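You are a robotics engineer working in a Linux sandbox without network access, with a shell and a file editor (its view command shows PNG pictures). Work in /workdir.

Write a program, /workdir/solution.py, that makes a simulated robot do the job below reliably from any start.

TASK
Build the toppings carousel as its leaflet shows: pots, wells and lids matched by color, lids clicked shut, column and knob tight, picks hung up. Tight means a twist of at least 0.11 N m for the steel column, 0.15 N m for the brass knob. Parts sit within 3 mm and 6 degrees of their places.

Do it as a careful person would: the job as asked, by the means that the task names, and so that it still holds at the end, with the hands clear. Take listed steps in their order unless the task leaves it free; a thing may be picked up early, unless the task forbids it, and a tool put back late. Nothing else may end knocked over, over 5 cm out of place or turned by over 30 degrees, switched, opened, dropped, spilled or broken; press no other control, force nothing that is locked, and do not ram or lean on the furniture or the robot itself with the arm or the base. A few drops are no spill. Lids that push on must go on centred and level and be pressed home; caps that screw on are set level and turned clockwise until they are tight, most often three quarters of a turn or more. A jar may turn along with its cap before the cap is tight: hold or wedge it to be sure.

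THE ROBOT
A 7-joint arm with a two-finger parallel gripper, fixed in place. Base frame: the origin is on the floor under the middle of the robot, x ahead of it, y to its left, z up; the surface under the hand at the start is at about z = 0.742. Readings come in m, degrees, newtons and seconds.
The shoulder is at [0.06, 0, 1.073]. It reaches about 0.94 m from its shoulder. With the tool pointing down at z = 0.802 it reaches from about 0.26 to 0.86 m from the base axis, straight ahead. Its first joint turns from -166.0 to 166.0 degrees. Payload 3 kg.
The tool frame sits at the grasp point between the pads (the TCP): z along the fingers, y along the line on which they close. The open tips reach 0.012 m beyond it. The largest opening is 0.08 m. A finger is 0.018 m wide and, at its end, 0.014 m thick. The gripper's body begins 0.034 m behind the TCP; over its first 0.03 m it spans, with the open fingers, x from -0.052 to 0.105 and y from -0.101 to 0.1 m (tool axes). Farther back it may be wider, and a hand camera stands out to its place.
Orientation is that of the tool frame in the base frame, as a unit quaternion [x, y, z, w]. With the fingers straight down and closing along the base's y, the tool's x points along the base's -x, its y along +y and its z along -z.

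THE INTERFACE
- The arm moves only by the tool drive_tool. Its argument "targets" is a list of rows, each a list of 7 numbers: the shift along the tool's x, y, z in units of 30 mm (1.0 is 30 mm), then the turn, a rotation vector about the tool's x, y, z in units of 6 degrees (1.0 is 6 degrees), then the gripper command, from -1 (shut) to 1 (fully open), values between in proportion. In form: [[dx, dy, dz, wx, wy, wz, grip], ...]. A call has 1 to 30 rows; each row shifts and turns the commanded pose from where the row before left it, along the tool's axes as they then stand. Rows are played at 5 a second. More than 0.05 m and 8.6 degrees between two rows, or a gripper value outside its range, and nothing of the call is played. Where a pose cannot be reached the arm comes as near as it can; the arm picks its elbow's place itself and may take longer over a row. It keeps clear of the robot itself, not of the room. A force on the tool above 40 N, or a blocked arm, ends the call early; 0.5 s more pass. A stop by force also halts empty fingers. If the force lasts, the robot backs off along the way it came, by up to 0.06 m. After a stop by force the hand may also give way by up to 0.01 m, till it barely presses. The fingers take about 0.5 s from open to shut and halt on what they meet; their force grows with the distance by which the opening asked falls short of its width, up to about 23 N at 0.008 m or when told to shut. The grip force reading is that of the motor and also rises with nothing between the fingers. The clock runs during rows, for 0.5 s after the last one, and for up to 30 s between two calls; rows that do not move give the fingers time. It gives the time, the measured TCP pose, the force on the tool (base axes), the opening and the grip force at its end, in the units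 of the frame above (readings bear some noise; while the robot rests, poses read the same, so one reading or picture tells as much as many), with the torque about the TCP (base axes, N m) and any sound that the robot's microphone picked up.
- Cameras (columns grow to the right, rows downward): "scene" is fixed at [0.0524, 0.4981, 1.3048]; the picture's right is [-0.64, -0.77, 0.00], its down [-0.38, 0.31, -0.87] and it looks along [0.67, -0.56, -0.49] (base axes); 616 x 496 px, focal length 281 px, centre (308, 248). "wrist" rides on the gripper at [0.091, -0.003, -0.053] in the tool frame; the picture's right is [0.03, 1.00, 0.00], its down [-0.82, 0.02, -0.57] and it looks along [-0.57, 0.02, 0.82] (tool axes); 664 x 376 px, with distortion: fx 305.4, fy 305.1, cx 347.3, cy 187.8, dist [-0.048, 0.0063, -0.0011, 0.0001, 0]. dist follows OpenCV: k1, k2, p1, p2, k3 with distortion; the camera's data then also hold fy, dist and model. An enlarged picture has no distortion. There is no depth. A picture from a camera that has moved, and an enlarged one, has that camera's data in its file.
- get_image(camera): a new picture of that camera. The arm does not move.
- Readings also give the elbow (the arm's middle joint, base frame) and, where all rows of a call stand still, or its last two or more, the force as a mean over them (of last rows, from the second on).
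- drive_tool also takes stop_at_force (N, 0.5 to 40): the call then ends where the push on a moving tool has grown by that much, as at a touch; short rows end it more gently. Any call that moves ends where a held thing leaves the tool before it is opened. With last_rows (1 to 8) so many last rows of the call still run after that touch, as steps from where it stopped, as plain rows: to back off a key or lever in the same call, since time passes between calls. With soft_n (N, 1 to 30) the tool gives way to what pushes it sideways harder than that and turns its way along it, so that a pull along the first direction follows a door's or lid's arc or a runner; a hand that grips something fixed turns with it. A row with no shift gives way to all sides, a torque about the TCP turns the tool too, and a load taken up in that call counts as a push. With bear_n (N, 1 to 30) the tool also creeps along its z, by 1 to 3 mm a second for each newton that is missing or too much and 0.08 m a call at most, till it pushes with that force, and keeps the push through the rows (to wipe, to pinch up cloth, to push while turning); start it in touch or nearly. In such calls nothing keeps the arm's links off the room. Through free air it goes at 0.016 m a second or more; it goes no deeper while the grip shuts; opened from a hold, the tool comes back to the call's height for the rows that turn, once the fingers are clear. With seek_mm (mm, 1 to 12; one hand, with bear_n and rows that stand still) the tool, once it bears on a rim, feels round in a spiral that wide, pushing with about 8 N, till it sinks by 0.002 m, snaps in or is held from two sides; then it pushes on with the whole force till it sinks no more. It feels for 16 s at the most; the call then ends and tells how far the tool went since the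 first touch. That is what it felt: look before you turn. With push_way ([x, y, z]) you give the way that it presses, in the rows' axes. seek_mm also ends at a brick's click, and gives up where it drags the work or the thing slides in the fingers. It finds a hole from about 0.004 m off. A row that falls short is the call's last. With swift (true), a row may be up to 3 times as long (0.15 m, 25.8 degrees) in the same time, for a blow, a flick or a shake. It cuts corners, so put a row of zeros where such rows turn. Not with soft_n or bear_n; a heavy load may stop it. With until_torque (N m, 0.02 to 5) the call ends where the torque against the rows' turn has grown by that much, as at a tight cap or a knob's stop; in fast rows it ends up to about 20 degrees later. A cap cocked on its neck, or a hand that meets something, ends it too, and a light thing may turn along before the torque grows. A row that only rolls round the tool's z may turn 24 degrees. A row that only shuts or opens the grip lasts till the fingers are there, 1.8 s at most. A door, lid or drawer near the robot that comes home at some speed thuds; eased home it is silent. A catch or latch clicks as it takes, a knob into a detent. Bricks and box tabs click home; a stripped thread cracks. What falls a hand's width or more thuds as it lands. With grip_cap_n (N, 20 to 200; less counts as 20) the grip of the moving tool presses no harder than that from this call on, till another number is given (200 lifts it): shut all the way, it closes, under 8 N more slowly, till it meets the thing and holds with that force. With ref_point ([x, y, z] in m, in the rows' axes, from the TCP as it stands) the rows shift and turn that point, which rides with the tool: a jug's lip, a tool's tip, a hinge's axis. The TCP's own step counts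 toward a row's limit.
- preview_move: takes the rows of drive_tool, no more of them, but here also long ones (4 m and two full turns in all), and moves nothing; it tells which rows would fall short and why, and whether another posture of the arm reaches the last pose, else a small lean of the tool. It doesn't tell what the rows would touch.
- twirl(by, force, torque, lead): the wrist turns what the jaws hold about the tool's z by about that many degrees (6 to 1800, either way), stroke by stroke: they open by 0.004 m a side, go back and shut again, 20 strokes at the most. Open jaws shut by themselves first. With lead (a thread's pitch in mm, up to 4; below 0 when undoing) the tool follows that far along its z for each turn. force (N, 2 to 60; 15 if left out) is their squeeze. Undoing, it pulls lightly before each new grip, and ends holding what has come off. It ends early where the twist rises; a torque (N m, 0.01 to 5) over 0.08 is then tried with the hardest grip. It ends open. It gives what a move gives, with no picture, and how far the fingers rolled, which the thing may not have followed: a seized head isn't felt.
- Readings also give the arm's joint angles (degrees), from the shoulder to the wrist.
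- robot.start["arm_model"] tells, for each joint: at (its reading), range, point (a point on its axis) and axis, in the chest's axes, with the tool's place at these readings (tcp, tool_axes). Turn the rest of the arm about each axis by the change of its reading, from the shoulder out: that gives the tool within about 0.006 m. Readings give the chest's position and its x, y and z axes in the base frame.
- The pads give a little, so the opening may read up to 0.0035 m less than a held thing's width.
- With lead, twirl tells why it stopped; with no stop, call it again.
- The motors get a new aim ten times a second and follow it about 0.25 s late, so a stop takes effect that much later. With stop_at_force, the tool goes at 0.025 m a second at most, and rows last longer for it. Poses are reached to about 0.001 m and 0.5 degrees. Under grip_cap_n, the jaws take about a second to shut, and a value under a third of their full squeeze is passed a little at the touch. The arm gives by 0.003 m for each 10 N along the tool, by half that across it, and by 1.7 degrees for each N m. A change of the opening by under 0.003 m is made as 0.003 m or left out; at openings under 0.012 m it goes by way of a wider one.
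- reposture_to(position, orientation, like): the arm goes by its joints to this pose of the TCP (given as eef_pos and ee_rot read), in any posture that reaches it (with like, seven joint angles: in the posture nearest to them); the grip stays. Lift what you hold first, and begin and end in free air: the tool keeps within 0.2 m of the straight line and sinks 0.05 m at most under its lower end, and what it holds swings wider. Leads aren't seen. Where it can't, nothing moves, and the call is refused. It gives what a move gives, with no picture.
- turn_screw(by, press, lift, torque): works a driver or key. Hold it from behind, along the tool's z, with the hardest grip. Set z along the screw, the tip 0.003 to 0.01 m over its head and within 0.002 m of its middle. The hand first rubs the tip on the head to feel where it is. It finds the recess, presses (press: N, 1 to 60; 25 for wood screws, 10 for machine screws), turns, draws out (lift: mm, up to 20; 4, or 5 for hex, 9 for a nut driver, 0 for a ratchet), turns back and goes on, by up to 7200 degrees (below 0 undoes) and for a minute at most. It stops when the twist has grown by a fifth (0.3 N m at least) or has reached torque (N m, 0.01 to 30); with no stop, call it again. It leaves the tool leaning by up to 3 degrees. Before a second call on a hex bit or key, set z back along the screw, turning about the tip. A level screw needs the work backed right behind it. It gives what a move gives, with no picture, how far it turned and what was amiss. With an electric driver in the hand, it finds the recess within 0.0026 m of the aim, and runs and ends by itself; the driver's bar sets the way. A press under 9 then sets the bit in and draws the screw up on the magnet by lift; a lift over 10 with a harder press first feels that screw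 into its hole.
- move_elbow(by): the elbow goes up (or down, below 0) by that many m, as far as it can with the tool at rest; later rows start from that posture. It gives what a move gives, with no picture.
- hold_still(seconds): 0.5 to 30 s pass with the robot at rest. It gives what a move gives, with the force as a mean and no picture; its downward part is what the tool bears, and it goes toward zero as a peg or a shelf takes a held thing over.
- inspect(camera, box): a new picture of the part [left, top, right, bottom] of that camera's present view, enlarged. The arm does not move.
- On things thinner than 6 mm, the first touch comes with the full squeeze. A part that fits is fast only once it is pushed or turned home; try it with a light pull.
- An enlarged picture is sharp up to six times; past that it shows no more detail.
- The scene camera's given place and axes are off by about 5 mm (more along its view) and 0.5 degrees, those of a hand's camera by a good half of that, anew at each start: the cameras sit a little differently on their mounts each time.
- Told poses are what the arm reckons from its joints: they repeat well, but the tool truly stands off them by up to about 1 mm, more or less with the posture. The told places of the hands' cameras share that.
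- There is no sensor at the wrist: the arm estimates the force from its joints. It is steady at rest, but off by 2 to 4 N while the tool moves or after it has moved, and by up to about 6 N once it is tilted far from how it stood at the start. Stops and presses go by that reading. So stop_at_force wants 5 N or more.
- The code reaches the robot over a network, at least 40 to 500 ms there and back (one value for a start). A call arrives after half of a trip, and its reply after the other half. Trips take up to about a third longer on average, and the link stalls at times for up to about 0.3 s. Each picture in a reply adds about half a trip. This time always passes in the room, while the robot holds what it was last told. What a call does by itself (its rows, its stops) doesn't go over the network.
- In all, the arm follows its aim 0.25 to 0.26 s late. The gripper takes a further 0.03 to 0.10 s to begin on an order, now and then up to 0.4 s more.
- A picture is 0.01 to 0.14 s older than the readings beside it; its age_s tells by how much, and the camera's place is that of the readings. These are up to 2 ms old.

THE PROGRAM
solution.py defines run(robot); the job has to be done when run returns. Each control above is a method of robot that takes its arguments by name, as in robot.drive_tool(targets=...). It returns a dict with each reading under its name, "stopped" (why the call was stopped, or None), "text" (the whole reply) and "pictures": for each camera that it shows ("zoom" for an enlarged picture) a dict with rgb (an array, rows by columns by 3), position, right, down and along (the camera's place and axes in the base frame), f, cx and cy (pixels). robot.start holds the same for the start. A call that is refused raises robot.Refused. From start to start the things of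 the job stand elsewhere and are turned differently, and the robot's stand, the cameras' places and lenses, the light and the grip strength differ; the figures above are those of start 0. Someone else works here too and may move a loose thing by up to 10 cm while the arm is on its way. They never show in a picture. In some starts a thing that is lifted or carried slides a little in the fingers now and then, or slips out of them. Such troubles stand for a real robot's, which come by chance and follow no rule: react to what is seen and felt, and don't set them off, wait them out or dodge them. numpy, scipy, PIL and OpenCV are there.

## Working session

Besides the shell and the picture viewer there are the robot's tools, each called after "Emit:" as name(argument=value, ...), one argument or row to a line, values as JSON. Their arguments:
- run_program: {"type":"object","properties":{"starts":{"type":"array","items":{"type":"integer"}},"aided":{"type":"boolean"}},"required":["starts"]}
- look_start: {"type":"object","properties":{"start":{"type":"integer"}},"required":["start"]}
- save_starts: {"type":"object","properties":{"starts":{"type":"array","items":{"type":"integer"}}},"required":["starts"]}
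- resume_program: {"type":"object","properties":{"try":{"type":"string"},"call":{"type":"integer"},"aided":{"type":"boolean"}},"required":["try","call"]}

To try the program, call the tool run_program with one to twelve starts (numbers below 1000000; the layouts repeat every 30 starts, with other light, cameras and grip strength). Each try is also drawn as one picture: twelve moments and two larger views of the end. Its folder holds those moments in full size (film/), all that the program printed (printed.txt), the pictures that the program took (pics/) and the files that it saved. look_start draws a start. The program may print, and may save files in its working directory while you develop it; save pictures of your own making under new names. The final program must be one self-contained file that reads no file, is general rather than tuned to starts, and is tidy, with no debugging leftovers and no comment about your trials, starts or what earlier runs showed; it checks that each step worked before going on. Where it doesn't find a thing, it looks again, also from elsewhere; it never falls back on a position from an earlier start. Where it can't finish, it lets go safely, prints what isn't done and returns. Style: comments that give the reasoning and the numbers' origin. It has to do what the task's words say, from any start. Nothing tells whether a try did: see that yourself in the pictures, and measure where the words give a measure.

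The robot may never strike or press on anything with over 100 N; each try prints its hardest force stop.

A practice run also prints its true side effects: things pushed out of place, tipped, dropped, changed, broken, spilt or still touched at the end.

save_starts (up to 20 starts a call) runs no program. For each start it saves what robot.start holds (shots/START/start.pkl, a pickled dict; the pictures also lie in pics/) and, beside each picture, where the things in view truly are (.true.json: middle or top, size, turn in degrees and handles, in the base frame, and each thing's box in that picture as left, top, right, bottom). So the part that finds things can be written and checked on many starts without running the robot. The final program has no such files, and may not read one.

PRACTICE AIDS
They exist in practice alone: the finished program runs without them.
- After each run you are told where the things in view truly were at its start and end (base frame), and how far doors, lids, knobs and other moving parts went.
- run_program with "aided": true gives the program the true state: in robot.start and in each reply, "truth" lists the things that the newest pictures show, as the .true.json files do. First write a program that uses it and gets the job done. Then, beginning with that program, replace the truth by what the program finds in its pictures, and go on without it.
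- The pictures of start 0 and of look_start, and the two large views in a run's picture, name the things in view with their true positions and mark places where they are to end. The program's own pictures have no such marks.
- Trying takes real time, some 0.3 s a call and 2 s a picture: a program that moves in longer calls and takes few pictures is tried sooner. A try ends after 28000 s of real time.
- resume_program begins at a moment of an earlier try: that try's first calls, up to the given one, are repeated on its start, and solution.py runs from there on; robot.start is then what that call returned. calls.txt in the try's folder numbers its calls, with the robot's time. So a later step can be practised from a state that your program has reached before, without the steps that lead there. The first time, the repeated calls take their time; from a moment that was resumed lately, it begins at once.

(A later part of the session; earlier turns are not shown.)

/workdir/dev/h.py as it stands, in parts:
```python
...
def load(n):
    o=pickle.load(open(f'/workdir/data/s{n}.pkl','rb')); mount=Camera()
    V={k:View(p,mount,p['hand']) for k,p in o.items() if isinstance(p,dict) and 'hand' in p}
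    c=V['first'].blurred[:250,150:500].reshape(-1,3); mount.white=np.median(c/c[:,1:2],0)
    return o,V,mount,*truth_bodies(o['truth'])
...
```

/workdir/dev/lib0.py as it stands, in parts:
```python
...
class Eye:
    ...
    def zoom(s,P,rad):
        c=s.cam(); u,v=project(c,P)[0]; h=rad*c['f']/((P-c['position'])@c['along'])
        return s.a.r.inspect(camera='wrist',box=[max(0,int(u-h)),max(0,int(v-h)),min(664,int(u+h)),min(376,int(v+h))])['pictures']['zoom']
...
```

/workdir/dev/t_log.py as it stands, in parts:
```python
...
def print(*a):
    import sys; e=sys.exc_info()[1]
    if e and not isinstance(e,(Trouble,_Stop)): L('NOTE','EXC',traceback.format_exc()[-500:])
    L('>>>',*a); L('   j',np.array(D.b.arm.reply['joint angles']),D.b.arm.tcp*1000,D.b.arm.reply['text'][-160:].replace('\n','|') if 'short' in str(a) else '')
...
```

Emit:
run_program(
  starts=[54005,11375,62001],
)

```text
start 54005: the program ran to its end; ended at 1337 s after 743 calls; force stops 0; side effects: none; picture: runs/065_start54005/film.png
truly, at the start (base frame, m): carousel base middle [0.718, 0.123, 0.768], turned -75.0 degrees; brass ring middle [0.499, 0.155, 0.738], turned -106.0 degrees; bamboo turntable middle [0.831, 0.318, 0.749], turned -69.0 degrees; pick hanger middle [0.833, -0.255, 0.74], turned -74.0 degrees; red topping pot middle [0.593, 0.4, 0.758], turned -121.0 degrees; blue topping pot middle [0.504, 0.434, 0.758], turned 53.0 degrees; green topping pot middle [0.702, 0.521, 0.758], turned -147.0 degrees; yellow topping pot middle [0.589, 0.202, 0.758], turned 103.0 degrees; purple topping pot middle [0.601, 0.315, 0.758], turned -82.0 degrees; fruit pick middle [0.865, -0.006, 0.782], turned -30.0 degrees; fruit pick middle [0.844, -0.048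, 0.782], turned -134.0 degrees; fruit pick middle [0.823, -0.089, 0.782], turned -4.0 degrees; steel column middle [0.771, -0.025, 0.789], turned 90.0 degrees; brass knob middle [0.825, 0.132, 0.744], turned 121.0 degrees; red pot lid middle [0.44, -0.022, 0.739], turned -90.0 degrees; blue pot lid middle [0.522, 0.066, 0.739], turned -10.0 degrees
truly, at the end (base frame, m): bamboo turntable middle [0.718, 0.122, 0.777], turned -86.0 degrees; pick hanger middle [0.719, 0.123, 0.891], turned -40.0 degrees; red topping pot middle [0.657, 0.119, 0.793], turned 160.0 degrees; blue topping pot middle [0.703, 0.064, 0.793], turned 64.0 degrees; green topping pot middle [0.77, 0.09, 0.793], turned -73.0 degrees; yellow topping pot middle [0.766, 0.163, 0.793], turned 148.0 degrees; purple topping pot middle [0.695, 0.181, 0.793], turned 25.0 degrees; fruit pick middle [0.705, 0.106, 0.881], turned 38.0 degrees; fruit pick middle [0.711, 0.145, 0.881], turned 166.0 degrees; fruit pick middle [0.741, 0.119, 0.881], turned -23.0 degrees; steel column middle [0.718, 0.124, 0.852], turned -29.0 degrees; brass knob middle [0.718, 0.124, 0.911], turned 101.0 degrees; red pot lid middle [0.657, 0.119, 0.817], turned -152.0 degrees; blue pot lid middle [0.703, 0.064, 0.817], turned 2.0 degrees; green pot lid middle [0.77, 0.09, 0.817], turned -17.0 degrees; yellow pot lid middle [0.766, 0.163, 0.817], turned 12.0 degrees
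1336 >>> The carousel is built.

start 11375: the program ran to its end; ended at 1452 s after 746 calls; force stops 0; side effects: none; picture: runs/065_start11375/film.png
truly, at the start (base frame, m): carousel base middle [0.718, 0.123, 0.768], turned -75.0 degrees; brass ring middle [0.499, 0.155, 0.738], turned -106.0 degrees; bamboo turntable middle [0.831, 0.318, 0.749], turned -69.0 degrees; pick hanger middle [0.833, -0.255, 0.74], turned -74.0 degrees; red topping pot middle [0.593, 0.4, 0.758], turned -121.0 degrees; blue topping pot middle [0.504, 0.434, 0.758], turned 53.0 degrees; green topping pot middle [0.702, 0.521, 0.758], turned -147.0 degrees; yellow topping pot middle [0.589, 0.202, 0.758], turned 103.0 degrees; purple topping pot middle [0.601, 0.315, 0.758], turned -82.0 degrees; fruit pick middle [0.865, -0.006, 0.782], turned -30.0 degrees; fruit pick middle [0.844, -0.048, 0.782], turned -134.0 degrees; fruit pick middle [0.823, -0.089, 0.782], turned -4.0 degrees; steel column middle [0.771, -0.025, 0.789], turned 90.0 degrees; brass knob middle [0.825, 0.132, 0.744], turned 121.0 degrees; red pot lid middle [0.44, -0.022, 0.739], turned -90.0 degrees; blue pot lid middle [0.522, 0.066, 0.739], turned -10.0 degrees
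truly, at the end (base frame, m): bamboo turntable middle [0.72, 0.123, 0.777], turned -88.0 degrees; pick hanger middle [0.72, 0.124, 0.891], turned -34.0 degrees; red topping pot middle [0.658, 0.122, 0.793], turned 154.0 degrees; blue topping pot middle [0.703, 0.065, 0.793], turned 62.0 degrees; green topping pot middle [0.77, 0.089, 0.793], turned -75.0 degrees; yellow topping pot middle [0.768, 0.162, 0.793], turned 146.0 degrees; purple topping pot middle [0.698, 0.181, 0.793], turned 37.0 degrees; fruit pick middle [0.71, 0.144, 0.881], turned 88.0 degrees; fruit pick middle [0.708, 0.104, 0.881], turned -75.0 degrees; fruit pick middle [0.742, 0.122, 0.881], turned -40.0 degrees; steel column middle [0.72, 0.124, 0.852], turned -35.0 degrees; brass knob middle [0.72, 0.124, 0.911], turned 98.0 degrees; red pot lid middle [0.658, 0.122, 0.817], turned -170.0 degrees; blue pot lid middle [0.703, 0.065, 0.817], turned 5.0 degrees; green pot lid middle [0.77, 0.089, 0.817], turned -17.0 degrees; yellow pot lid middle [0.768, 0.162, 0.817], turned 13.0 degrees
1452 >>> The carousel is built.

start 62001: the program ran to its end; ended at 1490 s after 788 calls; force stops 0; side effects: none; picture: runs/065_start62001/film.png
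truly, at the start (base frame, m): carousel base middle [0.604, 0.23, 0.782], turned -148.0 degrees; brass ring middle [0.651, 0.061, 0.752], turned 30.0 degrees; bamboo turntable middle [0.809, 0.487, 0.762], turned 173.0 degrees; pick hanger middle [0.637, -0.152, 0.754], turned 97.0 degrees; red topping pot middle [0.659, 0.509, 0.771], turned 2.0 degrees; blue topping pot middle [0.674, 0.42, 0.771], turned 82.0 degrees; green topping pot middle [0.477, 0.548, 0.771], turned -72.0 degrees; yellow topping pot middle [0.516, 0.621, 0.771], turned 102.0 degrees; purple topping pot middle [0.434, 0.421, 0.771], turned 111.0 degrees; fruit pick middle [0.726, -0.02, 0.795], turned 37.0 degrees; fruit pick middle [0.74, -0.064, 0.795], turned 9.0 degrees; fruit pick middle [0.754, -0.109, 0.795], turned 113.0 degrees; steel column middle [0.782, 0.255, 0.803], turned 113.0 degrees; brass knob middle [0.7, 0.247, 0.758], turned 1.0 degrees; red pot lid middle [0.466, 0.131, 0.752], turned 16.0 degrees; blue pot lid middle [0.549, 0.109, 0.752], turned 82.0 degrees
truly, at the end (base frame, m): bamboo turntable middle [0.604, 0.232, 0.791], turned 146.0 degrees; pick hanger middle [0.605, 0.232, 0.904], turned 133.0 degrees; red topping pot middle [0.64, 0.283, 0.806], turned 136.0 degrees; blue topping pot middle [0.566, 0.28, 0.806], turned -98.0 degrees; green topping pot middle [0.547, 0.209, 0.806], turned -78.0 degrees; yellow topping pot middle [0.607, 0.169, 0.806], turned 141.0 degrees; purple topping pot middle [0.664, 0.215, 0.806], turned -167.0 degrees; fruit pick middle [0.582, 0.239, 0.894], turned -6.0 degrees; fruit pick middle [0.622, 0.247, 0.894], turned 3.0 degrees; fruit pick middle [0.611, 0.21, 0.894], turned -89.0 degrees; steel column middle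 [0.605, 0.231, 0.865], turned -165.0 degrees; brass knob middle [0.605, 0.231, 0.924], turned -47.0 degrees; red pot lid middle [0.64, 0.283, 0.831], turned 116.0 degrees; blue pot lid middle [0.566, 0.28, 0.831], turned -4.0 degrees; green pot lid middle [0.547, 0.209, 0.831], turned -90.0 degrees; yellow pot lid middle [0.607, 0.169, 0.831], turned 141.0 degrees
1489 >>> The carousel is built.
```

```bash
cd /workdir && for d in runs/065_*; do echo $d; grep -E 'NOTE T|twirl|DONE (column|knob)' $d/log.txt | sed -E 's/.*NOTE T//; s/.*twirl.*/tw/; s/.*DONE ([a-z]+).*/<\1>/' | tr '\n' ' '; echo; echo snaps $(grep -c snap $d/log.txt); grep -E '>>>|crack|thud' $d/log.txt | cut -c1-150; done; cat src/p*.py | grep -v '#DEV' > solution.py && python3 dev/lint.py solution.py && python3 -c "import solution" && mkdir -p old/v9 && cp -r src solution.py old/v9/; cat src/p3*.py | grep -v '#DEV'
```

```text
runs/065_start11375
tw -0.01 -0.03 -0.02 tw 0.17 0.17 0.24 <column> tw tw -0.02 -0.02 0.02 tw 0.36 0.23 0.37 <knob> 
snaps 5
1452 >>> The carousel is built.
runs/065_start54005
tw 0.01 0.03 0.00 tw 0.17 0.41 0.33 <column> tw 0.01 0.01 0.05 tw -0.02 -0.03 -0.03 tw 0.30 0.46 0.38 <knob> 
snaps 5
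1336 >>> The carousel is built.
runs/065_start62001
tw -0.03 0.01 -0.03 tw 0.53 0.46 0.24 <column> tw -0.01 0.01 -0.01 tw 0.39 0.47 0.54 <knob> 
snaps 5
1489 >>> The carousel is built.
unused globals ['run']
unread attrs set()
long []


# ---------------------------------------------------------------- searching the table

CELL = 5 * MM
PLAN = np.stack(np.meshgrid(np.arange(-0.3, 1.1, CELL), np.arange(-1.0, 1.0, CELL), [0.0],
                            indexing="ij"), -1)[:, :, 0]  # all that the hand may come near


def distances(point):
    return np.hypot(PLAN[..., 0] - point[0], PLAN[..., 1] - point[1])


OUT = distances(SHOULDER)


def core_of(body):
    return np.array([body.up(height) for height in np.linspace(*CORES[body.kind], 3)])


class Survey:
    """Whole pictures from several places, laid over a plan of the table."""

    def __init__(self, views, table):
        self.views, self.table = views, table
        self.bare_masks = [ndimage.binary_dilation(view.bare, iterations=2) for view in views]
        share = self.share(self.bare_masks, [table], OUT < 1.1)
        self.bare = share > 0.2  # things hide a spot from most sides, so a few views are enough
        labels, count = ndimage.label(share > 0.5)
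        if not count:
            raise Trouble("no table in sight")
        cells = np.argwhere(labels == np.bincount(labels[labels > 0]).argmax())
        cells = cells[:, ::-1].astype(np.int32)
        top = cv2.fillConvexPoly(np.zeros(OUT.shape, np.uint8), cv2.convexHull(cells), 1)
        self.top = ndimage.binary_erosion(top, iterations=3)  # the table, without the floor

    def share(self, masks, heights, area):
        """How often the spots at those heights over each cell fall into their view's mask;
        -1 where no view shows them."""
        hits, seen = np.zeros((2, *OUT.shape))
        for z in heights:
            points = PLAN[area] + UP * z
            for view, mask in zip(self.views, masks):
                shown = view.shows(points)
                hits[area] += shown & view.read(mask, points)
                seen[area] += shown
        return np.where(seen > 0, hits / np.maximum(seen, 1), -1)

    def blotches(self, paint, body, area, count):
        """The likeliest places for such a body: its paint shows there, with bare table about."""
        area = area & self.top & ndimage.binary_dilation(~self.bare, iterations=3)
        share = self.share([view.painted[paint] for view in self.views], core_of(body)[:, 2], area)
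        heat = (ndimage.gaussian_filter(share.clip(0), 0.6 * body.radius / CELL)
                * ndimage.gaussian_filter(self.bare * 1.0, (body.radius + 0.02) / CELL) ** 0.5)
        peaks = area & (heat > 0.08) & (heat == ndimage.maximum_filter(heat, 9))
        return PLAN[peaks][np.argsort(-heat[peaks])[:count]]

    def candidates(self, paint, poses, area, count, step=2 * MM):
        """(score, body) for the best of these poses at each blotch, judged by its edges in the
        four nearest views that show it, and by its paint in all of them."""
        found, radius, core = [], poses[0].radius, core_of(poses[0])
        shifts = grid(0.008 + 0.45 * radius + apart(core[0], core[1]), step)
        for place in self.blotches(paint, poses[0], area, count):
            around = place + UP * core[1, 2] + grid(radius, 0.7 * radius)
            views = sorted((view for view in self.views if view.shows(around).mean() > 0.7),
                           key=lambda view: np.linalg.norm(view.eye - around[0]))
            if views:
                bodies = [pose.shifted(at_height(place - core_of(pose)[1], 0)) for pose in poses]
                body, likeness = snap(views[:4], bodies, shifts, step)
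                if likeness > 0.3:
                    body = fit(views[:4], body, reaches=(3, 2, 1))
                    edges = np.mean([view.support(body) for view in views[:4]])
                    worn = np.mean([view.wears(body, paint) for view in views])
                    doubt = 1 + 0.3 / len(views)
                    found.append((edges * min(0.3 + worn, 1) / doubt, body))
        return found

    def identify(self, poses, near, reach, known=()):
        """Finds the parts named in `poses` (name: lists of poses that are alike in height).
        The surest and nearest matches come first and keep the others off their ground."""
        area = (distances(near) < reach) & (OUT < 0.97)
        found, big = {}, [name for name in poses if name in ("base", "turntable")]
        for names in (big, [name for name in poses if name not in big]):
            for body in (*known, *found.values()):  # the turntable's wells look like lids
                area = area & (distances(body.middle) > body.radius)
            offers = [(score * (1 - 0.3 * apart(body.middle, near)), name, body)
                      for name in names for group in poses[name]
                      for score, body in self.candidates(PAINTS[name], group, area,
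                                                         5 if len(group) > 15 else 16)]
            for score, name, body in sorted(offers, key=lambda offer: -offer[0]):
                if score > 0.3 and name not in found and all(
                        apart(body.middle, other.middle) > 0.9 * (body.radius + other.radius)
                        for other in (*found.values(), *known)
                        if other.span[0] < body.span[1] or other.kind == body.kind):
                    found[name] = body
        return found

    def perched(self, body, paint, near, known):
        """(score, body) for the best match of a part that rests on known ones, at any tilt."""
        step = 3 * MM
        spots = (grid(0.16, step)[:, None] + at_height(near, self.table)
                 + np.outer(np.arange(step, 0.21 * body.scale, step), UP)).reshape(-1, 3)
        skin = KDTree(np.vstack([other.skin for other in known]))
        gaps = skin.query(spots, distance_upper_bound=body.bulk)[0]
        least = min(body.radius, body.height / 2) - step
        spots = spots[(gaps > least) & (gaps < body.bulk) & (spots[:, 2] > self.table + least)]
        spots = spots[~np.any([other.shape.holds(other.local(spots)) for other in known], 0)]
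        worn = np.mean([view.read(ndimage.binary_dilation(view.painted[paint], iterations=3), spots)
                        for view in self.views], 0)
        spots = spots[worn > 0.7]
        # Directions on a golden spiral, about 12 degrees apart. Some parts' ends look alike.
        rises = np.linspace(0 if body.kind in ("ring", "lid") else -1, 1, 260)
        turns = [turned(UP * 137.5 * k) @ turned([0, np.degrees(np.arccos(rise)), 0])
                 for k, rise in enumerate(rises)]
        found = [(0.0, body)]
        blocks = np.unique(spots // 0.05, axis=0, return_inverse=True)[1].ravel()
        for block in np.argsort(-np.bincount(blocks))[:20]:  # within one, its outline looks alike
            guess, middle = body, spots[blocks == block].mean(0)
            for swings in (turns, map(turned, grid(12, 3))):
                bodies = [guess.swung(swing, guess.middle).shifted(middle - guess.middle)
                          for swing in swings]
                guess = snap(self.views, bodies, spots[blocks == block] - middle, step)[0]
            guess = fit(self.views, guess, known, (3, 3, 3), (8, 8, 8), reaches=(3, 2, 1.5, 1))
            found.append((np.mean([view.support(guess, known) for view in self.views]), guess))
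        return max(found, key=lambda offer: offer[0])

    def heights(self, bodies):
        """How high things stand on each cell, leaving out these bodies.

        A spot in the air is empty if bare table shows through it, or if most views have only
        the known bodies there. Things stand on the table, so the lowest empty spot counts.
        """
        heights = np.zeros(OUT.shape)
        strange = [~(view.covered(bodies) | bare)
                   for view, bare in zip(self.views, self.bare_masks)]
        solid = (self.top | (OUT > 0.7)) & ~self.bare
        for z in np.arange(0, 0.2, 0.01):
            solid &= self.share(strange, [self.table + z], solid) > 0.5
            solid &= self.share(self.bare_masks, [self.table + z], solid) <= 0.2
            heights[solid] = z + 0.005
        return heights
```

Emit:
run_program(
  starts=[63011,64002,65023,66014,67005,68026,69017,70008,71029,72020,73012,74003],
)

```text
start 63011: the program ran to its end; ended at 1076 s after 404 calls; force stops 0; side effects: none; picture: runs/066_start63011/film.png
truly, at the start (base frame, m): carousel base middle [0.632, 0.227, 0.78], turned -88.0 degrees; brass ring middle [0.581, -0.054, 0.75], turned 152.0 degrees; bamboo turntable middle [0.718, 0.482, 0.76], turned -59.0 degrees; pick hanger middle [0.508, 0.226, 0.752], turned -1.0 degrees; red topping pot middle [0.493, 0.547, 0.769], turned -91.0 degrees; blue topping pot middle [0.379, 0.374, 0.769], turned 104.0 degrees; green topping pot middle [0.555, 0.382, 0.769], turned -77.0 degrees; yellow topping pot middle [0.585, 0.49, 0.769], turned -61.0 degrees; purple topping pot middle [0.476, 0.391, 0.769], turned 114.0 degrees; fruit pick middle [0.719, 0.07, 0.793], turned -56.0 degrees; fruit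 pick middle [0.718, 0.025, 0.793], turned -29.0 degrees; fruit pick middle [0.716, -0.021, 0.793], turned 108.0 degrees; steel column middle [0.735, 0.223, 0.8], turned 75.0 degrees; brass knob middle [0.763, 0.314, 0.756], turned -173.0 degrees; red pot lid middle [0.425, 0.167, 0.751], turned 63.0 degrees; blue pot lid middle [0.791, -0.08, 0.751], turned -167.0 degrees
truly, at the end (base frame, m): carousel base middle [0.632, 0.227, 0.78], turned -88.0 degrees; brass ring middle [0.632, 0.228, 0.766], turned 167.0 degrees; bamboo turntable middle [0.718, 0.482, 0.76], turned -59.0 degrees; pick hanger middle [0.466, 0.255, 0.752], turned -16.0 degrees; red topping pot middle [0.493, 0.547, 0.769], turned -91.0 degrees; blue topping pot middle [0.379, 0.374, 0.769], turned 104.0 degrees; green topping pot middle [0.555, 0.382, 0.769], turned -77.0 degrees; yellow topping pot middle [0.585, 0.49, 0.769], turned -61.0 degrees; purple topping pot middle [0.476, 0.391, 0.769], turned 114.0 degrees; fruit pick middle [0.719, 0.07, 0.793], turned -56.0 degrees; fruit pick middle [0.718, 0.025, 0.793], turned -29.0 degrees; fruit pick middle [0.716, -0.021, 0.793], turned 108.0 degrees; steel column middle [0.752, 0.149, 0.8], turned 81.0 degrees; brass knob middle [0.667, 0.236, 0.772], turned 102.0 degrees; red pot lid middle [0.425, 0.167, 0.751], turned 63.0 degrees; blue pot lid middle [0.791, -0.08, 0.751], turned -167.0 degrees
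Mishap: it slipped out of the fingers.
Mishap: the knob is not to be seen.
Mishap: the knob is not to be seen.
Mishap: the knob is not to be seen.
Mishap: the knob is not where it was.
Mishap: the knob is not to be seen.
Mishap: the knob is not to be seen.
Mishap: the knob is not to be seen.
Mishap: the knob is not to be seen.
Mishap: the knob is not to be seen.
Stopped: the turntable failed 10 times.
Not done: turntable, column, red pot, blue pot, green pot, yellow pot, purple pot, red lid, blue lid, green lid, yellow lid, purple lid, hanger, knob, first pick, second pick, third pick.

start 64002: the program ran to its end; ended at 1510 s after 734 calls; force stops 0; side effects: none; picture: runs/066_start64002/film.png
truly, at the start (base frame, m): carousel base middle [0.482, 0.288, 0.772], turned 120.0 degrees; brass ring middle [0.531, 0.154, 0.741], turned 28.0 degrees; bamboo turntable middle [0.762, 0.466, 0.752], turned -86.0 degrees; pick hanger middle [0.664, 0.158, 0.744], turned 174.0 degrees; red topping pot middle [0.502, 0.465, 0.761], turned -113.0 degrees; blue topping pot middle [0.317, 0.337, 0.761], turned 146.0 degrees; green topping pot middle [0.606, 0.494, 0.761], turned -81.0 degrees; yellow topping pot middle [0.519, 0.561, 0.761], turned -135.0 degrees; purple topping pot middle [0.53, 0.401, 0.761], turned 87.0 degrees; fruit pick middle [0.734, 0.079, 0.786], turned 45.0 degrees; fruit pick middle [0.767, 0.046, 0.786], turned -94.0 degrees; fruit pick middle [0.8, 0.012, 0.786], turned -35.0 degrees; steel column middle [0.775, 0.243, 0.793], turned 77.0 degrees; brass knob middle [0.698, 0.258, 0.748], turned 49.0 degrees; red pot lid middle [0.444, 0.102, 0.742], turned -18.0 degrees; blue pot lid middle [0.56, -0.08, 0.742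], turned -28.0 degrees
truly, at the end (base frame, m): bamboo turntable middle [0.48, 0.287, 0.781], turned -131.0 degrees; pick hanger middle [0.481, 0.288, 0.896], turned -177.0 degrees; red topping pot middle [0.432, 0.328, 0.797], turned 160.0 degrees; blue topping pot middle [0.428, 0.256, 0.797], turned 130.0 degrees; green topping pot middle [0.495, 0.227, 0.797], turned -92.0 degrees; yellow topping pot middle [0.544, 0.283, 0.797], turned -71.0 degrees; purple topping pot middle [0.505, 0.346, 0.797], turned -91.0 degrees; fruit pick middle [0.502, 0.278, 0.886], turned 109.0 degrees; fruit pick middle [0.461, 0.275, 0.886], turned -133.0 degrees; fruit pick middle [0.48, 0.31, 0.886], turned -35.0 degrees; steel column middle [0.481, 0.288, 0.857], turned -56.0 degrees; brass knob middle [0.481, 0.288, 0.917], turned 51.0 degrees; red pot lid middle [0.432, 0.328, 0.822], turned -151.0 degrees; blue pot lid middle [0.428, 0.256, 0.822], turned 30.0 degrees; green pot lid middle [0.495, 0.227, 0.822], turned -40.0 degrees; yellow pot lid middle [0.544, 0.283, 0.822], turned 174.0 degrees
The carousel is built.

start 65023: the program ran to its end; ended at 1302 s after 773 calls; force stops 0; side effects: none; picture: runs/066_start65023/film.png
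truly, at the start (base frame, m): carousel base middle [0.655, 0.046, 0.766], turned 9.0 degrees; brass ring middle [0.656, -0.075, 0.737], turned -97.0 degrees; bamboo turntable middle [0.797, 0.323, 0.747], turned -108.0 degrees; pick hanger middle [0.357, 0.054, 0.739], turned 179.0 degrees; red topping pot middle [0.623, 0.173, 0.756], turned -65.0 degrees; blue topping pot middle [0.509, 0.277, 0.756], turned 98.0 degrees; green topping pot middle [0.478, 0.133, 0.756], turned 64.0 degrees; yellow topping pot middle [0.566, 0.358, 0.756], turned -29.0 degrees; purple topping pot middle [0.381, 0.346, 0.756], turned 80.0 degrees; fruit pick middle [0.709, -0.268, 0.778], turned 121.0 degrees; fruit pick middle [0.686, -0.305, 0.778], turned 41.0 degrees; fruit pick middle [0.664, -0.341, 0.778], turned -79.0 degrees; steel column middle [0.727, -0.137, 0.785], turned 67.0 degrees; brass knob middle [0.799, 0.063, 0.743], turned -42.0 degrees; red pot lid middle [0.384, -0.179, 0.738], turned -167.0 degrees; blue pot lid middle [0.483, 0.043, 0.738], turned -31.0 degrees
truly, at the end (base frame, m): bamboo turntable middle [0.653, 0.043, 0.774], turned -135.0 degrees; pick hanger middle [0.654, 0.044, 0.879], turned -101.0 degrees; red topping pot middle [0.613, 0.085, 0.788], turned -141.0 degrees; blue topping pot middle [0.603, 0.018, 0.788], turned 140.0 degrees; green topping pot middle [0.662, -0.013, 0.788], turned 166.0 degrees; yellow topping pot middle [0.711, 0.035, 0.788], turned -4.0 degrees; purple topping pot middle [0.68, 0.095, 0.788], turned 116.0 degrees; fruit pick middle [0.667, 0.059, 0.87], turned 154.0 degrees; fruit pick middle [0.662, 0.023, 0.87], turned -161.0 degrees; fruit pick middle [0.632, 0.048, 0.87], turned -110.0 degrees;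 steel column middle [0.654, 0.044, 0.843], turned -165.0 degrees; brass knob middle [0.654, 0.044, 0.898], turned 113.0 degrees; red pot lid middle [0.613, 0.085, 0.811], turned 66.0 degrees; blue pot lid middle [0.603, 0.018, 0.811], turned -48.0 degrees; green pot lid middle [0.662, -0.013, 0.811], turned 20.0 degrees; yellow pot lid middle [0.711, 0.035, 0.811], turned -138.0 degrees
The carousel is built.

start 66014: the program ran to its end; ended at 1406 s after 770 calls; force stops 0; side effects: none; picture: runs/066_start66014/film.png
truly, at the start (base frame, m): carousel base middle [0.547, 0.127, 0.778], turned 120.0 degrees; brass ring middle [0.616, -0.162, 0.748], turned -100.0 degrees; bamboo turntable middle [0.79, 0.357, 0.758], turned -52.0 degrees; pick hanger middle [0.567, -0.038, 0.75], turned -132.0 degrees; red topping pot middle [0.503, 0.389, 0.768], turned 78.0 degrees; blue topping pot middle [0.623, 0.413, 0.768], turned 86.0 degrees; green topping pot middle [0.52, 0.241, 0.768], turned -138.0 degrees; yellow topping pot middle [0.506, 0.462, 0.768], turned 99.0 degrees; purple topping pot middle [0.628, 0.274, 0.768], turned 90.0 degrees; fruit pick middle [0.806, -0.043, 0.792], turned 114.0 degrees; fruit pick middle [0.798, -0.088, 0.792], turned -5.0 degrees; fruit pick middle [0.789, -0.133, 0.792], turned 177.0 degrees; steel column middle [0.826, 0.096, 0.799], turned 69.0 degrees; brass knob middle [0.805, 0.232, 0.754], turned -10.0 degrees; red pot lid middle [0.401, -0.016, 0.749], turned 143.0 degrees; blue pot lid middle [0.721, 0.072, 0.749], turned 19.0 degrees
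truly, at the end (base frame, m): bamboo turntable middle [0.547, 0.125, 0.787], turned -78.0 degrees; pick hanger middle [0.548, 0.127, 0.9], turned -116.0 degrees; red topping pot middle [0.488, 0.113, 0.803], turned 13.0 degrees; blue topping pot middle [0.541, 0.064, 0.803], turned 134.0 degrees; green topping pot middle [0.603, 0.101, 0.803], turned 1.0 degrees; yellow topping pot middle [0.588, 0.172, 0.803], turned 174.0 degrees; purple topping pot middle [0.515, 0.178, 0.803], turned -145.0 degrees; fruit pick middle [0.529, 0.136, 0.89], turned -110.0 degrees; fruit pick middle [0.566, 0.139, 0.89], turned 14.0 degrees; fruit pick middle [0.55, 0.103, 0.89], turned 140.0 degrees; steel column middle [0.547, 0.126, 0.861], turned 136.0 degrees; brass knob middle [0.547, 0.126, 0.92], turned 28.0 degrees; red pot lid middle [0.488, 0.113, 0.827], turned 39.0 degrees; blue pot lid middle [0.541, 0.064, 0.827], turned -1.0 degrees; green pot lid middle [0.603, 0.101, 0.827], turned 146.0 degrees; yellow pot lid middle [0.588, 0.172, 0.827], turned -5.0 degrees
The carousel is built.

start 67005: the program ran to its end; ended at 1285 s after 762 calls; force stops 0; side effects: none; picture: runs/066_start67005/film.png
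truly, at the start (base frame, m): carousel base middle [0.564, 0.206, 0.769], turned -74.0 degrees; brass ring middle [0.604, -0.099, 0.741], turned 159.0 degrees; bamboo turntable middle [0.737, 0.538, 0.751], turned 4.0 degrees; pick hanger middle [0.564, 0.051, 0.743], turned -163.0 degrees; red topping pot middle [0.579, 0.409, 0.759], turned -138.0 degrees; blue topping pot middle [0.545, 0.486, 0.759], turned 6.0 degrees; green topping pot middle [0.428, 0.408, 0.759], turned 148.0 degrees; yellow topping pot middle [0.403, 0.328, 0.759], turned 171.0 degrees; purple topping pot middle [0.522, 0.36, 0.759], turned -57.0 degrees; fruit pick middle [0.679, -0.053, 0.782], turned 31.0 degrees; fruit pick middle [0.688, -0.095, 0.782], turned 104.0 degrees; fruit pick middle [0.697, -0.137, 0.782], turned 65.0 degrees; steel column middle [0.708, 0.063, 0.788], turned 59.0 degrees; brass knob middle [0.67, 0.247, 0.747], turned 6.0 degrees; red pot lid middle [0.75, 0.128, 0.742], turned 161.0 degrees; blue pot lid middle [0.466, -0.09, 0.742], turned 3.0 degrees
truly, at the end (base frame, m): bamboo turntable middle [0.566, 0.205, 0.777], turned 2.0 degrees; pick hanger middle [0.564, 0.205, 0.882], turned -144.0 degrees; red topping pot middle [0.566, 0.148, 0.792], turned -155.0 degrees; blue topping pot middle [0.62, 0.189, 0.792], turned 154.0 degrees; green topping pot middle [0.597, 0.253, 0.792], turned 179.0 degrees; yellow topping pot middle [0.529, 0.25, 0.792], turned 4.0 degrees; purple topping pot middle [0.511, 0.186, 0.792], turned -9.0 degrees; fruit pick middle [0.556, 0.184, 0.873], turned -8.0 degrees; fruit pick middle [0.586, 0.207, 0.873], turned -110.0 degrees; fruit pick middle [0.552, 0.222, 0.873], turned 47.0 degrees; steel column middle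 [0.564, 0.205, 0.846], turned 67.0 degrees; brass knob middle [0.564, 0.205, 0.901], turned -124.0 degrees; red pot lid middle [0.566, 0.148, 0.814], turned 163.0 degrees; blue pot lid middle [0.62, 0.189, 0.814], turned 89.0 degrees; green pot lid middle [0.597, 0.253, 0.814], turned 163.0 degrees; yellow pot lid middle [0.529, 0.25, 0.814], turned 35.0 degrees
The carousel is built.

start 68026: the program ran to its end; ended at 1317 s after 797 calls; force stops 0; side effects: none; picture: runs/066_start68026/film.png
truly, at the start (base frame, m): carousel base middle [0.597, -0.314, 0.774], turned -110.0 degrees; brass ring middle [0.513, -0.369, 0.746], turned 60.0 degrees; bamboo turntable middle [0.896, -0.207, 0.756], turned 136.0 degrees; pick hanger middle [0.41, -0.459, 0.748], turned -109.0 degrees; red topping pot middle [0.777, -0.097, 0.764], turned -88.0 degrees; blue topping pot middle [0.717, -0.109, 0.764], turned -156.0 degrees; green topping pot middle [0.554, -0.057, 0.764], turned -99.0 degrees; yellow topping pot middle [0.758, 0.045, 0.764], turned -180.0 degrees; purple topping pot middle [0.63, -0.155, 0.764], turned 55.0 degrees; fruit pick middle [0.593, -0.484, 0.786], turned 115.0 degrees; fruit pick middle [0.578, -0.523, 0.786], turned -79.0 degrees; fruit pick middle [0.564, -0.562, 0.786], turned -166.0 degrees; steel column middle [0.683, -0.364, 0.792], turned 89.0 degrees; brass knob middle [0.753, -0.349, 0.752], turned 110.0 degrees; red pot lid middle [0.462, -0.648, 0.747], turned -142.0 degrees; blue pot lid middle [0.415, -0.208, 0.747], turned -84.0 degrees
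truly, at the end (base frame, m): bamboo turntable middle [0.597, -0.313, 0.782], turned 118.0 degrees; pick hanger middle [0.598, -0.314, 0.883], turned -93.0 degrees; red topping pot middle [0.646, -0.288, 0.796], turned -172.0 degrees; blue topping pot middle [0.587, -0.26, 0.796], turned -130.0 degrees; green topping pot middle [0.543, -0.306, 0.796], turned -52.0 degrees; yellow topping pot middle [0.572, -0.363, 0.796], turned -170.0 degrees; purple topping pot middle [0.637, -0.352, 0.796], turned -121.0 degrees; fruit pick middle [0.609, -0.297, 0.875], turned 159.0 degrees; fruit pick middle [0.577, -0.313, 0.875], turned -134.0 degrees; fruit pick middle [0.608, -0.334, 0.875], turned -33.0 degrees; steel column middle [0.597, -0.314, 0.849], turned 147.0 degrees; brass knob middle [0.597, -0.314, 0.902], turned -76.0 degrees; red pot lid middle [0.646, -0.288, 0.817], turned -47.0 degrees; blue pot lid middle [0.587, -0.26, 0.817], turned 175.0 degrees; green pot lid middle [0.543, -0.306, 0.817], turned 73.0 degrees; yellow pot lid middle [0.572, -0.363, 0.817], turned -175.0 degrees
The carousel is built.

start 69017: the program ran to its end; ended at 2008 s after 831 calls; force stops 0; side effects: none; picture: runs/066_start69017/film.png
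truly, at the start (base frame, m): carousel base middle [0.538, 0.273, 0.772], turned -103.0 degrees; brass ring middle [0.624, 0.098, 0.742], turned -124.0 degrees; bamboo turntable middle [0.768, 0.498, 0.752], turned -92.0 degrees; pick hanger middle [0.576, -0.149, 0.744], turned 38.0 degrees; red topping pot middle [0.632, 0.399, 0.762], turned 88.0 degrees; blue topping pot middle [0.607, 0.617, 0.762], turned 68.0 degrees; green topping pot middle [0.491, 0.405, 0.762], turned 99.0 degrees; yellow topping pot middle [0.525, 0.495, 0.762], turned -12.0 degrees; purple topping pot middle [0.625, 0.535, 0.762], turned 98.0 degrees; fruit pick middle [0.837, 0.003, 0.786], turned -150.0 degrees; fruit pick middle [0.821, -0.041, 0.786], turned -157.0 degrees; fruit pick middle [0.806, -0.084, 0.786], turned 140.0 degrees; steel column middle [0.766, 0.287, 0.793], turned 141.0 degrees; brass knob middle [0.659, 0.273, 0.748], turned 72.0 degrees; red pot lid middle [0.689, 0.191, 0.742], turned 58.0 degrees; blue pot lid middle [0.333, 0.097, 0.742], turned -70.0 degrees
truly, at the end (base frame, m): bamboo turntable middle [0.537, 0.272, 0.781], turned -120.0 degrees; pick hanger middle [0.538, 0.274, 0.895], turned 80.0 degrees; red topping pot middle [0.483, 0.303, 0.797], turned -1.0 degrees; blue topping pot middle [0.492, 0.231, 0.797], turned 38.0 degrees; green topping pot middle [0.563, 0.216, 0.797], turned 86.0 degrees; yellow topping pot middle [0.6, 0.28, 0.797], turned 67.0 degrees; purple topping pot middle [0.551, 0.335, 0.797], turned -180.0 degrees; fruit pick middle [0.523, 0.256, 0.885], turned -172.0 degrees; fruit pick middle [0.531, 0.294, 0.885], turned -175.0 degrees; fruit pick middle [0.562, 0.27, 0.885], turned -115.0 degrees; steel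 column middle [0.538, 0.273, 0.856], turned 16.0 degrees; brass knob middle [0.538, 0.273, 0.916], turned -33.0 degrees; red pot lid middle [0.483, 0.303, 0.821], turned -95.0 degrees; blue pot lid middle [0.492, 0.231, 0.821], turned -100.0 degrees; green pot lid middle [0.563, 0.216, 0.821], turned 100.0 degrees; yellow pot lid middle [0.6, 0.28, 0.821], turned -77.0 degrees
Mishap: the turntable is not where it was.
The carousel is built.

start 70008: the program ran to its end; ended at 1443 s after 748 calls; force stops 0; side effects: none; picture: runs/066_start70008/film.png
truly, at the start (base frame, m): carousel base middle [0.387, 0.265, 0.783], turned -154.0 degrees; brass ring middle [0.53, 0.133, 0.752], turned -65.0 degrees; bamboo turntable middle [0.484, 0.646, 0.763], turned 50.0 degrees; pick hanger middle [0.555, 0.462, 0.754], turned -44.0 degrees; red topping pot middle [0.303, 0.435, 0.772], turned 53.0 degrees; blue topping pot middle [0.188, 0.627, 0.772], turned -11.0 degrees; green topping pot middle [0.404, 0.511, 0.772], turned 52.0 degrees; yellow topping pot middle [0.297, 0.555, 0.772], turned -146.0 degrees; purple topping pot middle [0.249, 0.496, 0.772], turned -67.0 degrees; fruit pick middle [0.747, 0.434, 0.797], turned 85.0 degrees; fruit pick middle [0.776, 0.396, 0.797], turned 51.0 degrees; fruit pick middle [0.804, 0.359, 0.797], turned -144.0 degrees; steel column middle [0.664, 0.537, 0.804], turned 159.0 degrees; brass knob middle [0.487, 0.434, 0.759], turned -1.0 degrees; red pot lid middle [0.73, 0.208, 0.753], turned -155.0 degrees; blue pot lid middle [0.547, 0.192, 0.753], turned 33.0 degrees
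truly, at the end (base frame, m): bamboo turntable middle [0.389, 0.266, 0.792], turned 27.0 degrees; pick hanger middle [0.387, 0.265, 0.907], turned -63.0 degrees; red topping pot middle [0.416, 0.209, 0.808], turned 49.0 degrees; blue topping pot middle [0.449, 0.275, 0.808], turned 87.0 degrees; green topping pot middle [0.398, 0.328, 0.808], turned 118.0 degrees; yellow topping pot middle [0.332, 0.295, 0.808], turned -2.0 degrees; purple topping pot middle [0.343, 0.222, 0.808], turned -55.0 degrees; fruit pick middle [0.366, 0.255, 0.897], turned 15.0 degrees; fruit pick middle [0.389, 0.288, 0.897], turned 170.0 degrees; fruit pick middle [0.406, 0.253, 0.897], turned 139.0 degrees; steel column middle [0.387, 0.265, 0.868], turned 136.0 degrees; brass knob middle [0.387, 0.265, 0.928], turned -81.0 degrees; blue pot lid middle [0.449, 0.275, 0.833], turned 36.0 degrees; green pot lid middle [0.398, 0.328, 0.833], turned 72.0 degrees; yellow pot lid middle [0.332, 0.295, 0.833], turned 164.0 degrees; purple pot lid middle [0.343, 0.222, 0.833], turned -155.0 degrees
The carousel is built.

start 71029: the program ran to its end; ended at 1420 s after 768 calls; force stops 0; side effects: none; picture: runs/066_start71029/film.png
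truly, at the start (base frame, m): carousel base middle [0.589, 0.202, 0.777], turned -66.0 degrees; brass ring middle [0.497, 0.124, 0.749], turned -163.0 degrees; bamboo turntable middle [0.789, 0.442, 0.759], turned -63.0 degrees; pick hanger middle [0.672, -0.04, 0.751], turned 73.0 degrees; red topping pot middle [0.517, 0.382, 0.767], turned 115.0 degrees; blue topping pot middle [0.616, 0.358, 0.767], turned 97.0 degrees; green topping pot middle [0.613, 0.439, 0.767], turned 138.0 degrees; yellow topping pot middle [0.382, 0.266, 0.767], turned -72.0 degrees; purple topping pot middle [0.576, 0.567, 0.767], turned 97.0 degrees; fruit pick middle [0.84, -0.048, 0.79], turned -158.0 degrees; fruit pick middle [0.855, -0.089, 0.79], turned -21.0 degrees; fruit pick middle [0.87, -0.129, 0.79], turned -8.0 degrees; steel column middle [0.787, 0.183, 0.797], turned 69.0 degrees; brass knob middle [0.751, 0.283, 0.755], turned -87.0 degrees; red pot lid middle [0.419, -0.117, 0.75], turned 167.0 degrees; blue pot lid middle [0.701, 0.023, 0.75], turned -126.0 degrees
truly, at the end (base frame, m): bamboo turntable middle [0.591, 0.199, 0.786], turned -76.0 degrees; pick hanger middle [0.591, 0.2, 0.891], turned 105.0 degrees; red topping pot middle [0.535, 0.186, 0.8], turned 99.0 degrees; blue topping pot middle [0.587, 0.143, 0.8], turned -166.0 degrees; green topping pot middle [0.643, 0.179, 0.8], turned -140.0 degrees; yellow topping pot middle [0.627, 0.245, 0.8], turned -45.0 degrees; purple topping pot middle [0.56, 0.247, 0.8], turned -101.0 degrees; fruit pick middle [0.575, 0.215, 0.882], turned -171.0 degrees; fruit pick middle [0.612, 0.206, 0.882], turned 121.0 degrees; fruit pick middle [0.585, 0.18, 0.882], turned 21.0 degrees; steel column middle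 [0.59, 0.2, 0.855], turned -155.0 degrees; brass knob middle [0.59, 0.2, 0.91], turned -101.0 degrees; red pot lid middle [0.535, 0.186, 0.823], turned 103.0 degrees; blue pot lid middle [0.587, 0.143, 0.823], turned -103.0 degrees; green pot lid middle [0.643, 0.179, 0.823], turned 27.0 degrees; yellow pot lid middle [0.627, 0.245, 0.823], turned -154.0 degrees
The carousel is built.

start 72020: the program ran to its end; ended at 1642 s after 767 calls; force stops 0; side effects: none; picture: runs/066_start72020/film.png
truly, at the start (base frame, m): carousel base middle [0.533, 0.16, 0.779], turned -9.0 degrees; brass ring middle [0.575, -0.098, 0.752], turned -68.0 degrees; bamboo turntable middle [0.754, 0.295, 0.761], turned -56.0 degrees; pick hanger middle [0.525, -0.023, 0.754], turned -39.0 degrees; red topping pot middle [0.582, 0.41, 0.77], turned 104.0 degrees; blue topping pot middle [0.581, 0.273, 0.77], turned 75.0 degrees; green topping pot middle [0.39, 0.453, 0.77], turned 95.0 degrees; yellow topping pot middle [0.475, 0.252, 0.77], turned 42.0 degrees; purple topping pot middle [0.509, 0.363, 0.77], turned 77.0 degrees; fruit pick middle [0.776, -0.055, 0.791], turned 133.0 degrees; fruit pick middle [0.764, -0.095, 0.791], turned -114.0 degrees; fruit pick middle [0.751, -0.135, 0.791], turned -73.0 degrees; steel column middle [0.75, 0.091, 0.798], turned 120.0 degrees; brass knob middle [0.63, 0.054, 0.757], turned 87.0 degrees; red pot lid middle [0.618, -0.047, 0.752], turned 105.0 degrees; blue pot lid middle [0.587, -0.245, 0.752], turned 43.0 degrees
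truly, at the end (base frame, m): bamboo turntable middle [0.533, 0.158, 0.787], turned -65.0 degrees; pick hanger middle [0.533, 0.159, 0.888], turned -32.0 degrees; red topping pot middle [0.482, 0.136, 0.801], turned 53.0 degrees; blue topping pot middle [0.539, 0.103, 0.801], turned 47.0 degrees; green topping pot middle [0.587, 0.149, 0.801], turned 146.0 degrees; yellow topping pot middle [0.559, 0.208, 0.801], turned 62.0 degrees; purple topping pot middle [0.494, 0.2, 0.801], turned -144.0 degrees; fruit pick middle [0.524, 0.176, 0.88], turned -94.0 degrees; fruit pick middle [0.553, 0.158, 0.88], turned -154.0 degrees; fruit pick middle [0.522, 0.141, 0.88], turned -109.0 degrees; steel column middle [0.533, 0.16, 0.854], turned 27.0 degrees; brass knob middle [0.533, 0.16, 0.907], turned 162.0 degrees; red pot lid middle [0.482, 0.136, 0.823], turned 156.0 degrees; blue pot lid middle [0.539, 0.103, 0.823], turned 119.0 degrees; green pot lid middle [0.587, 0.149, 0.823], turned 128.0 degrees; yellow pot lid middle [0.559, 0.208, 0.823], turned -31.0 degrees
Mishap: the blue pot is not where it was.
The carousel is built.

start 73012: the program ran to its end; ended at 1533 s after 737 calls; force stops 0; side effects: none; picture: runs/066_start73012/film.png
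truly, at the start (base frame, m): carousel base middle [0.376, -0.328, 0.775], turned 46.0 degrees; brass ring middle [0.255, -0.626, 0.746], turned -77.0 degrees; bamboo turntable middle [0.66, -0.404, 0.756], turned -64.0 degrees; pick hanger middle [0.351, -0.562, 0.748], turned -117.0 degrees; red topping pot middle [0.516, -0.098, 0.765], turned -60.0 degrees; blue topping pot middle [0.476, -0.214, 0.765], turned 44.0 degrees; green topping pot middle [0.598, -0.26, 0.765], turned -38.0 degrees; yellow topping pot middle [0.497, -0.292, 0.765], turned -48.0 degrees; purple topping pot middle [0.404, -0.16, 0.765], turned 47.0 degrees; fruit pick middle [0.404, -0.66, 0.788], turned -69.0 degrees; fruit pick middle [0.363, -0.676, 0.788], turned -63.0 degrees; fruit pick middle [0.322, -0.691, 0.788], turned -158.0 degrees; steel column middle [0.552, -0.581, 0.794], turned 43.0 degrees; brass knob middle [0.442, -0.48, 0.752], turned 163.0 degrees; red pot lid middle [0.46, -0.567, 0.746], turned -21.0 degrees; blue pot lid middle [0.24, -0.264, 0.746], turned 83.0 degrees
truly, at the end (base frame, m): bamboo turntable middle [0.377, -0.33, 0.783], turned -75.0 degrees; pick hanger middle [0.377, -0.328, 0.89], turned -90.0 degrees; red topping pot middle [0.32, -0.343, 0.798], turned -92.0 degrees; blue topping pot middle [0.373, -0.388, 0.798], turned 117.0 degrees; green topping pot middle [0.431, -0.351, 0.798], turned -22.0 degrees; purple topping pot middle [0.345, -0.279, 0.798], turned 39.0 degrees; fruit pick middle [0.354, -0.329, 0.881], turned -66.0 degrees; fruit pick middle [0.388, -0.31, 0.881], turned -84.0 degrees; fruit pick middle [0.388, -0.348, 0.881], turned -26.0 degrees; steel column middle [0.376, -0.328, 0.854], turned -85.0 degrees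; brass knob middle [0.376, -0.328, 0.91], turned -94.0 degrees; red pot lid middle [0.32, -0.343, 0.821], turned 11.0 degrees; blue pot lid middle [0.373, -0.388, 0.821], turned 79.0 degrees; green pot lid middle [0.431, -0.351, 0.821], turned -153.0 degrees; yellow pot lid middle [0.414, -0.284, 0.821], turned -62.0 degrees; purple pot lid middle [0.345, -0.279, 0.821], turned 65.0 degrees
The carousel is built.

start 74003: the program ran to its end; ended at 1320 s after 764 calls; force stops 0; side effects: none; picture: runs/066_start74003/film.png
truly, at the start (base frame, m): carousel base middle [0.6, 0.191, 0.775], turned -99.0 degrees; brass ring middle [0.752, 0.06, 0.745], turned 27.0 degrees; bamboo turntable middle [0.79, 0.47, 0.755], turned -53.0 degrees; pick hanger middle [0.455, 0.12, 0.747], turned -161.0 degrees; red topping pot middle [0.651, 0.466, 0.764], turned 6.0 degrees; blue topping pot middle [0.616, 0.309, 0.764], turned -90.0 degrees; green topping pot middle [0.518, 0.366, 0.764], turned 167.0 degrees; yellow topping pot middle [0.385, 0.521, 0.764], turned 7.0 degrees; purple topping pot middle [0.489, 0.479, 0.764], turned 32.0 degrees; fruit pick middle [0.773, -0.018, 0.788], turned 114.0 degrees; fruit pick middle [0.765, -0.062, 0.788], turned -63.0 degrees; fruit pick middle [0.757, -0.107, 0.788], turned 57.0 degrees; steel column middle [0.748, 0.157, 0.795], turned 124.0 degrees; brass knob middle [0.772, 0.224, 0.751], turned -51.0 degrees; red pot lid middle [0.585, -0.139, 0.746], turned -113.0 degrees; blue pot lid middle [0.842, 0.149, 0.746], turned 45.0 degrees
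truly, at the end (base frame, m): bamboo turntable middle [0.6, 0.19, 0.783], turned -100.0 degrees; pick hanger middle [0.601, 0.192, 0.894], turned -157.0 degrees; red topping pot middle [0.541, 0.202, 0.799], turned -1.0 degrees; blue topping pot middle [0.571, 0.138, 0.799], turned 108.0 degrees; green topping pot middle [0.642, 0.147, 0.799], turned -129.0 degrees; yellow topping pot middle [0.655, 0.218, 0.799], turned 26.0 degrees; purple topping pot middle [0.591, 0.251, 0.799], turned 44.0 degrees; fruit pick middle [0.587, 0.173, 0.884], turned 73.0 degrees; fruit pick middle [0.593, 0.212, 0.884], turned 92.0 degrees; fruit pick middle [0.622, 0.188, 0.884], turned 10.0 degrees; steel column middle [0.6, 0.192, 0.856], turned 159.0 degrees; brass knob middle [0.6, 0.192, 0.914], turned -114.0 degrees; red pot lid middle [0.541, 0.202, 0.822], turned 169.0 degrees; blue pot lid middle [0.571, 0.138, 0.822], turned 34.0 degrees; green pot lid middle [0.642, 0.147, 0.822], turned -45.0 degrees; yellow pot lid middle [0.655, 0.218, 0.822], turned 6.0 degrees
The carousel is built.
```

```bash
cd /workdir; python3 - <<'E'
import glob,os
from PIL import Image, ImageDraw
d='runs/066_start63011'
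ins=[l.split() for l in open(d+'/calls.txt') if 'inspect' in l]
ps=sorted(glob.glob(d+'/pics/*zoom.png'),key=lambda p:int(os.path.basename(p).split('_')[0]))
import json
print(' '.join('%s:%s%s'%(l[0],l[1].split('.')[0],'' if json.load(open(p[:-3]+'json')).get('f',0)<330 else 'z') for l,p in zip(ins,ps)))
print(json.load(open(ps[40][:-3]+'json')))
E
```

```text
3:5 5:9 7:13 9:17 11:23z 13:27z 15:32z 18:40z 20:45z 22:48z 25:55 27:58 29:62 31:65 33:69 35:74 37:78 39:83 42:107z 47:112z 51:117z 54:123z 55:123z 59:127z 64:131z 70:145z 71:146z 73:149z 78:155z 82:161z 85:165z 92:180z 96:184z 100:189z 103:193z 111:208z 116:214z 120:219z 126:233z 129:237 131:241 133:247 135:252 139:283 141:287 143:290 145:294 147:298 149:303 151:308 153:312 156:323z 159:327 161:332 163:338 165:342 169:373 171:377 173:381 175:384 177:388 179:393 181:398 183:402 186:413z 189:417 191:422 193:428 195:433 199:464 201:468 203:472 205:475 207:479 209:484 211:489 213:494 216:504z 219:509 221:513 223:519 225:523 232:565 234:569 236:572 238:576 240:580 242:585 244:589 246:594 249:611z 253:622z 256:627 258:631 260:637 262:642 266:676 268:679 270:683 272:687 274:691 276:695 278:700 280:705 283:713z 286:717 288:721 290:728 292:732 296:765 298:769 300:773 302:776 304:780 306:785 308:790 310:794 313:803z 316:807 318:811 320:817 322:822 326:857 328:860 330:864 332:868 334:872 336:877 338:881 340:886 343:894z 346:898 348:903 350:909 352:914 356:947 358:950 360:954 362:958 364:962 366:966 368:971 370:976 373:984z 376:989 378:993 380:999 382:1004 386:1038 388:1041 390:1045 392:1049 394:1053 396:1057 398:1062 400:1067
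{'position': [0.5728, 0.4616, 1.0346], 'right': [0.6847, 0.7244, 0.0802], 'down': [0.5567, -0.5908, 0.5841], 'along': [0.4705, -0.3553, -0.8077], 'f': 229.7, 'cx': 340.0, 'cy': 196.5, 'age_s': 0.037}
```

```bash
cd /workdir && cat > dev/pk.py <<'E'
import glob,os,json
import numpy as np
from PIL import Image, ImageDraw
def pics(run):
    d=glob.glob('/workdir/runs/*'+run)[-1]
    ins=[l.split() for l in open(d+'/calls.txt') if 'inspect' in l]
    ps=sorted(glob.glob(d+'/pics/*zoom.png'),key=lambda p:int(os.path.basename(p).split('_')[0]))
    return {int(l[0]):p for l,p in zip(ins,ps)}
def pic(p):
    j=json.load(open(p[:-3]+'json')); j['rgb']=np.array(Image.open(p).convert('RGB')); return j
if __name__=='__main__':
    import sys
    m=pics(sys.argv[1]); cs=[int(c) for c in sys.argv[2:]]
    W,H=500,284; M=Image.new('RGB',(3*W,(len(cs)+2)//3*H))
    for i,c in enumerate(cs):
        im=Image.open(m[c]).convert('RGB').rotate(180); im.thumbnail((W,H)); M.paste(im,(i%3*W,i//3*H)); ImageDraw.Draw(M).text((i%3*W+3,i//3*H+3),str(c),fill=(255,255,0))
    M.save('/tmp/a.png')
E
python3 dev/pk.py 066_start63011 129 131 133 135 249 253
```

```text
(no output)
```

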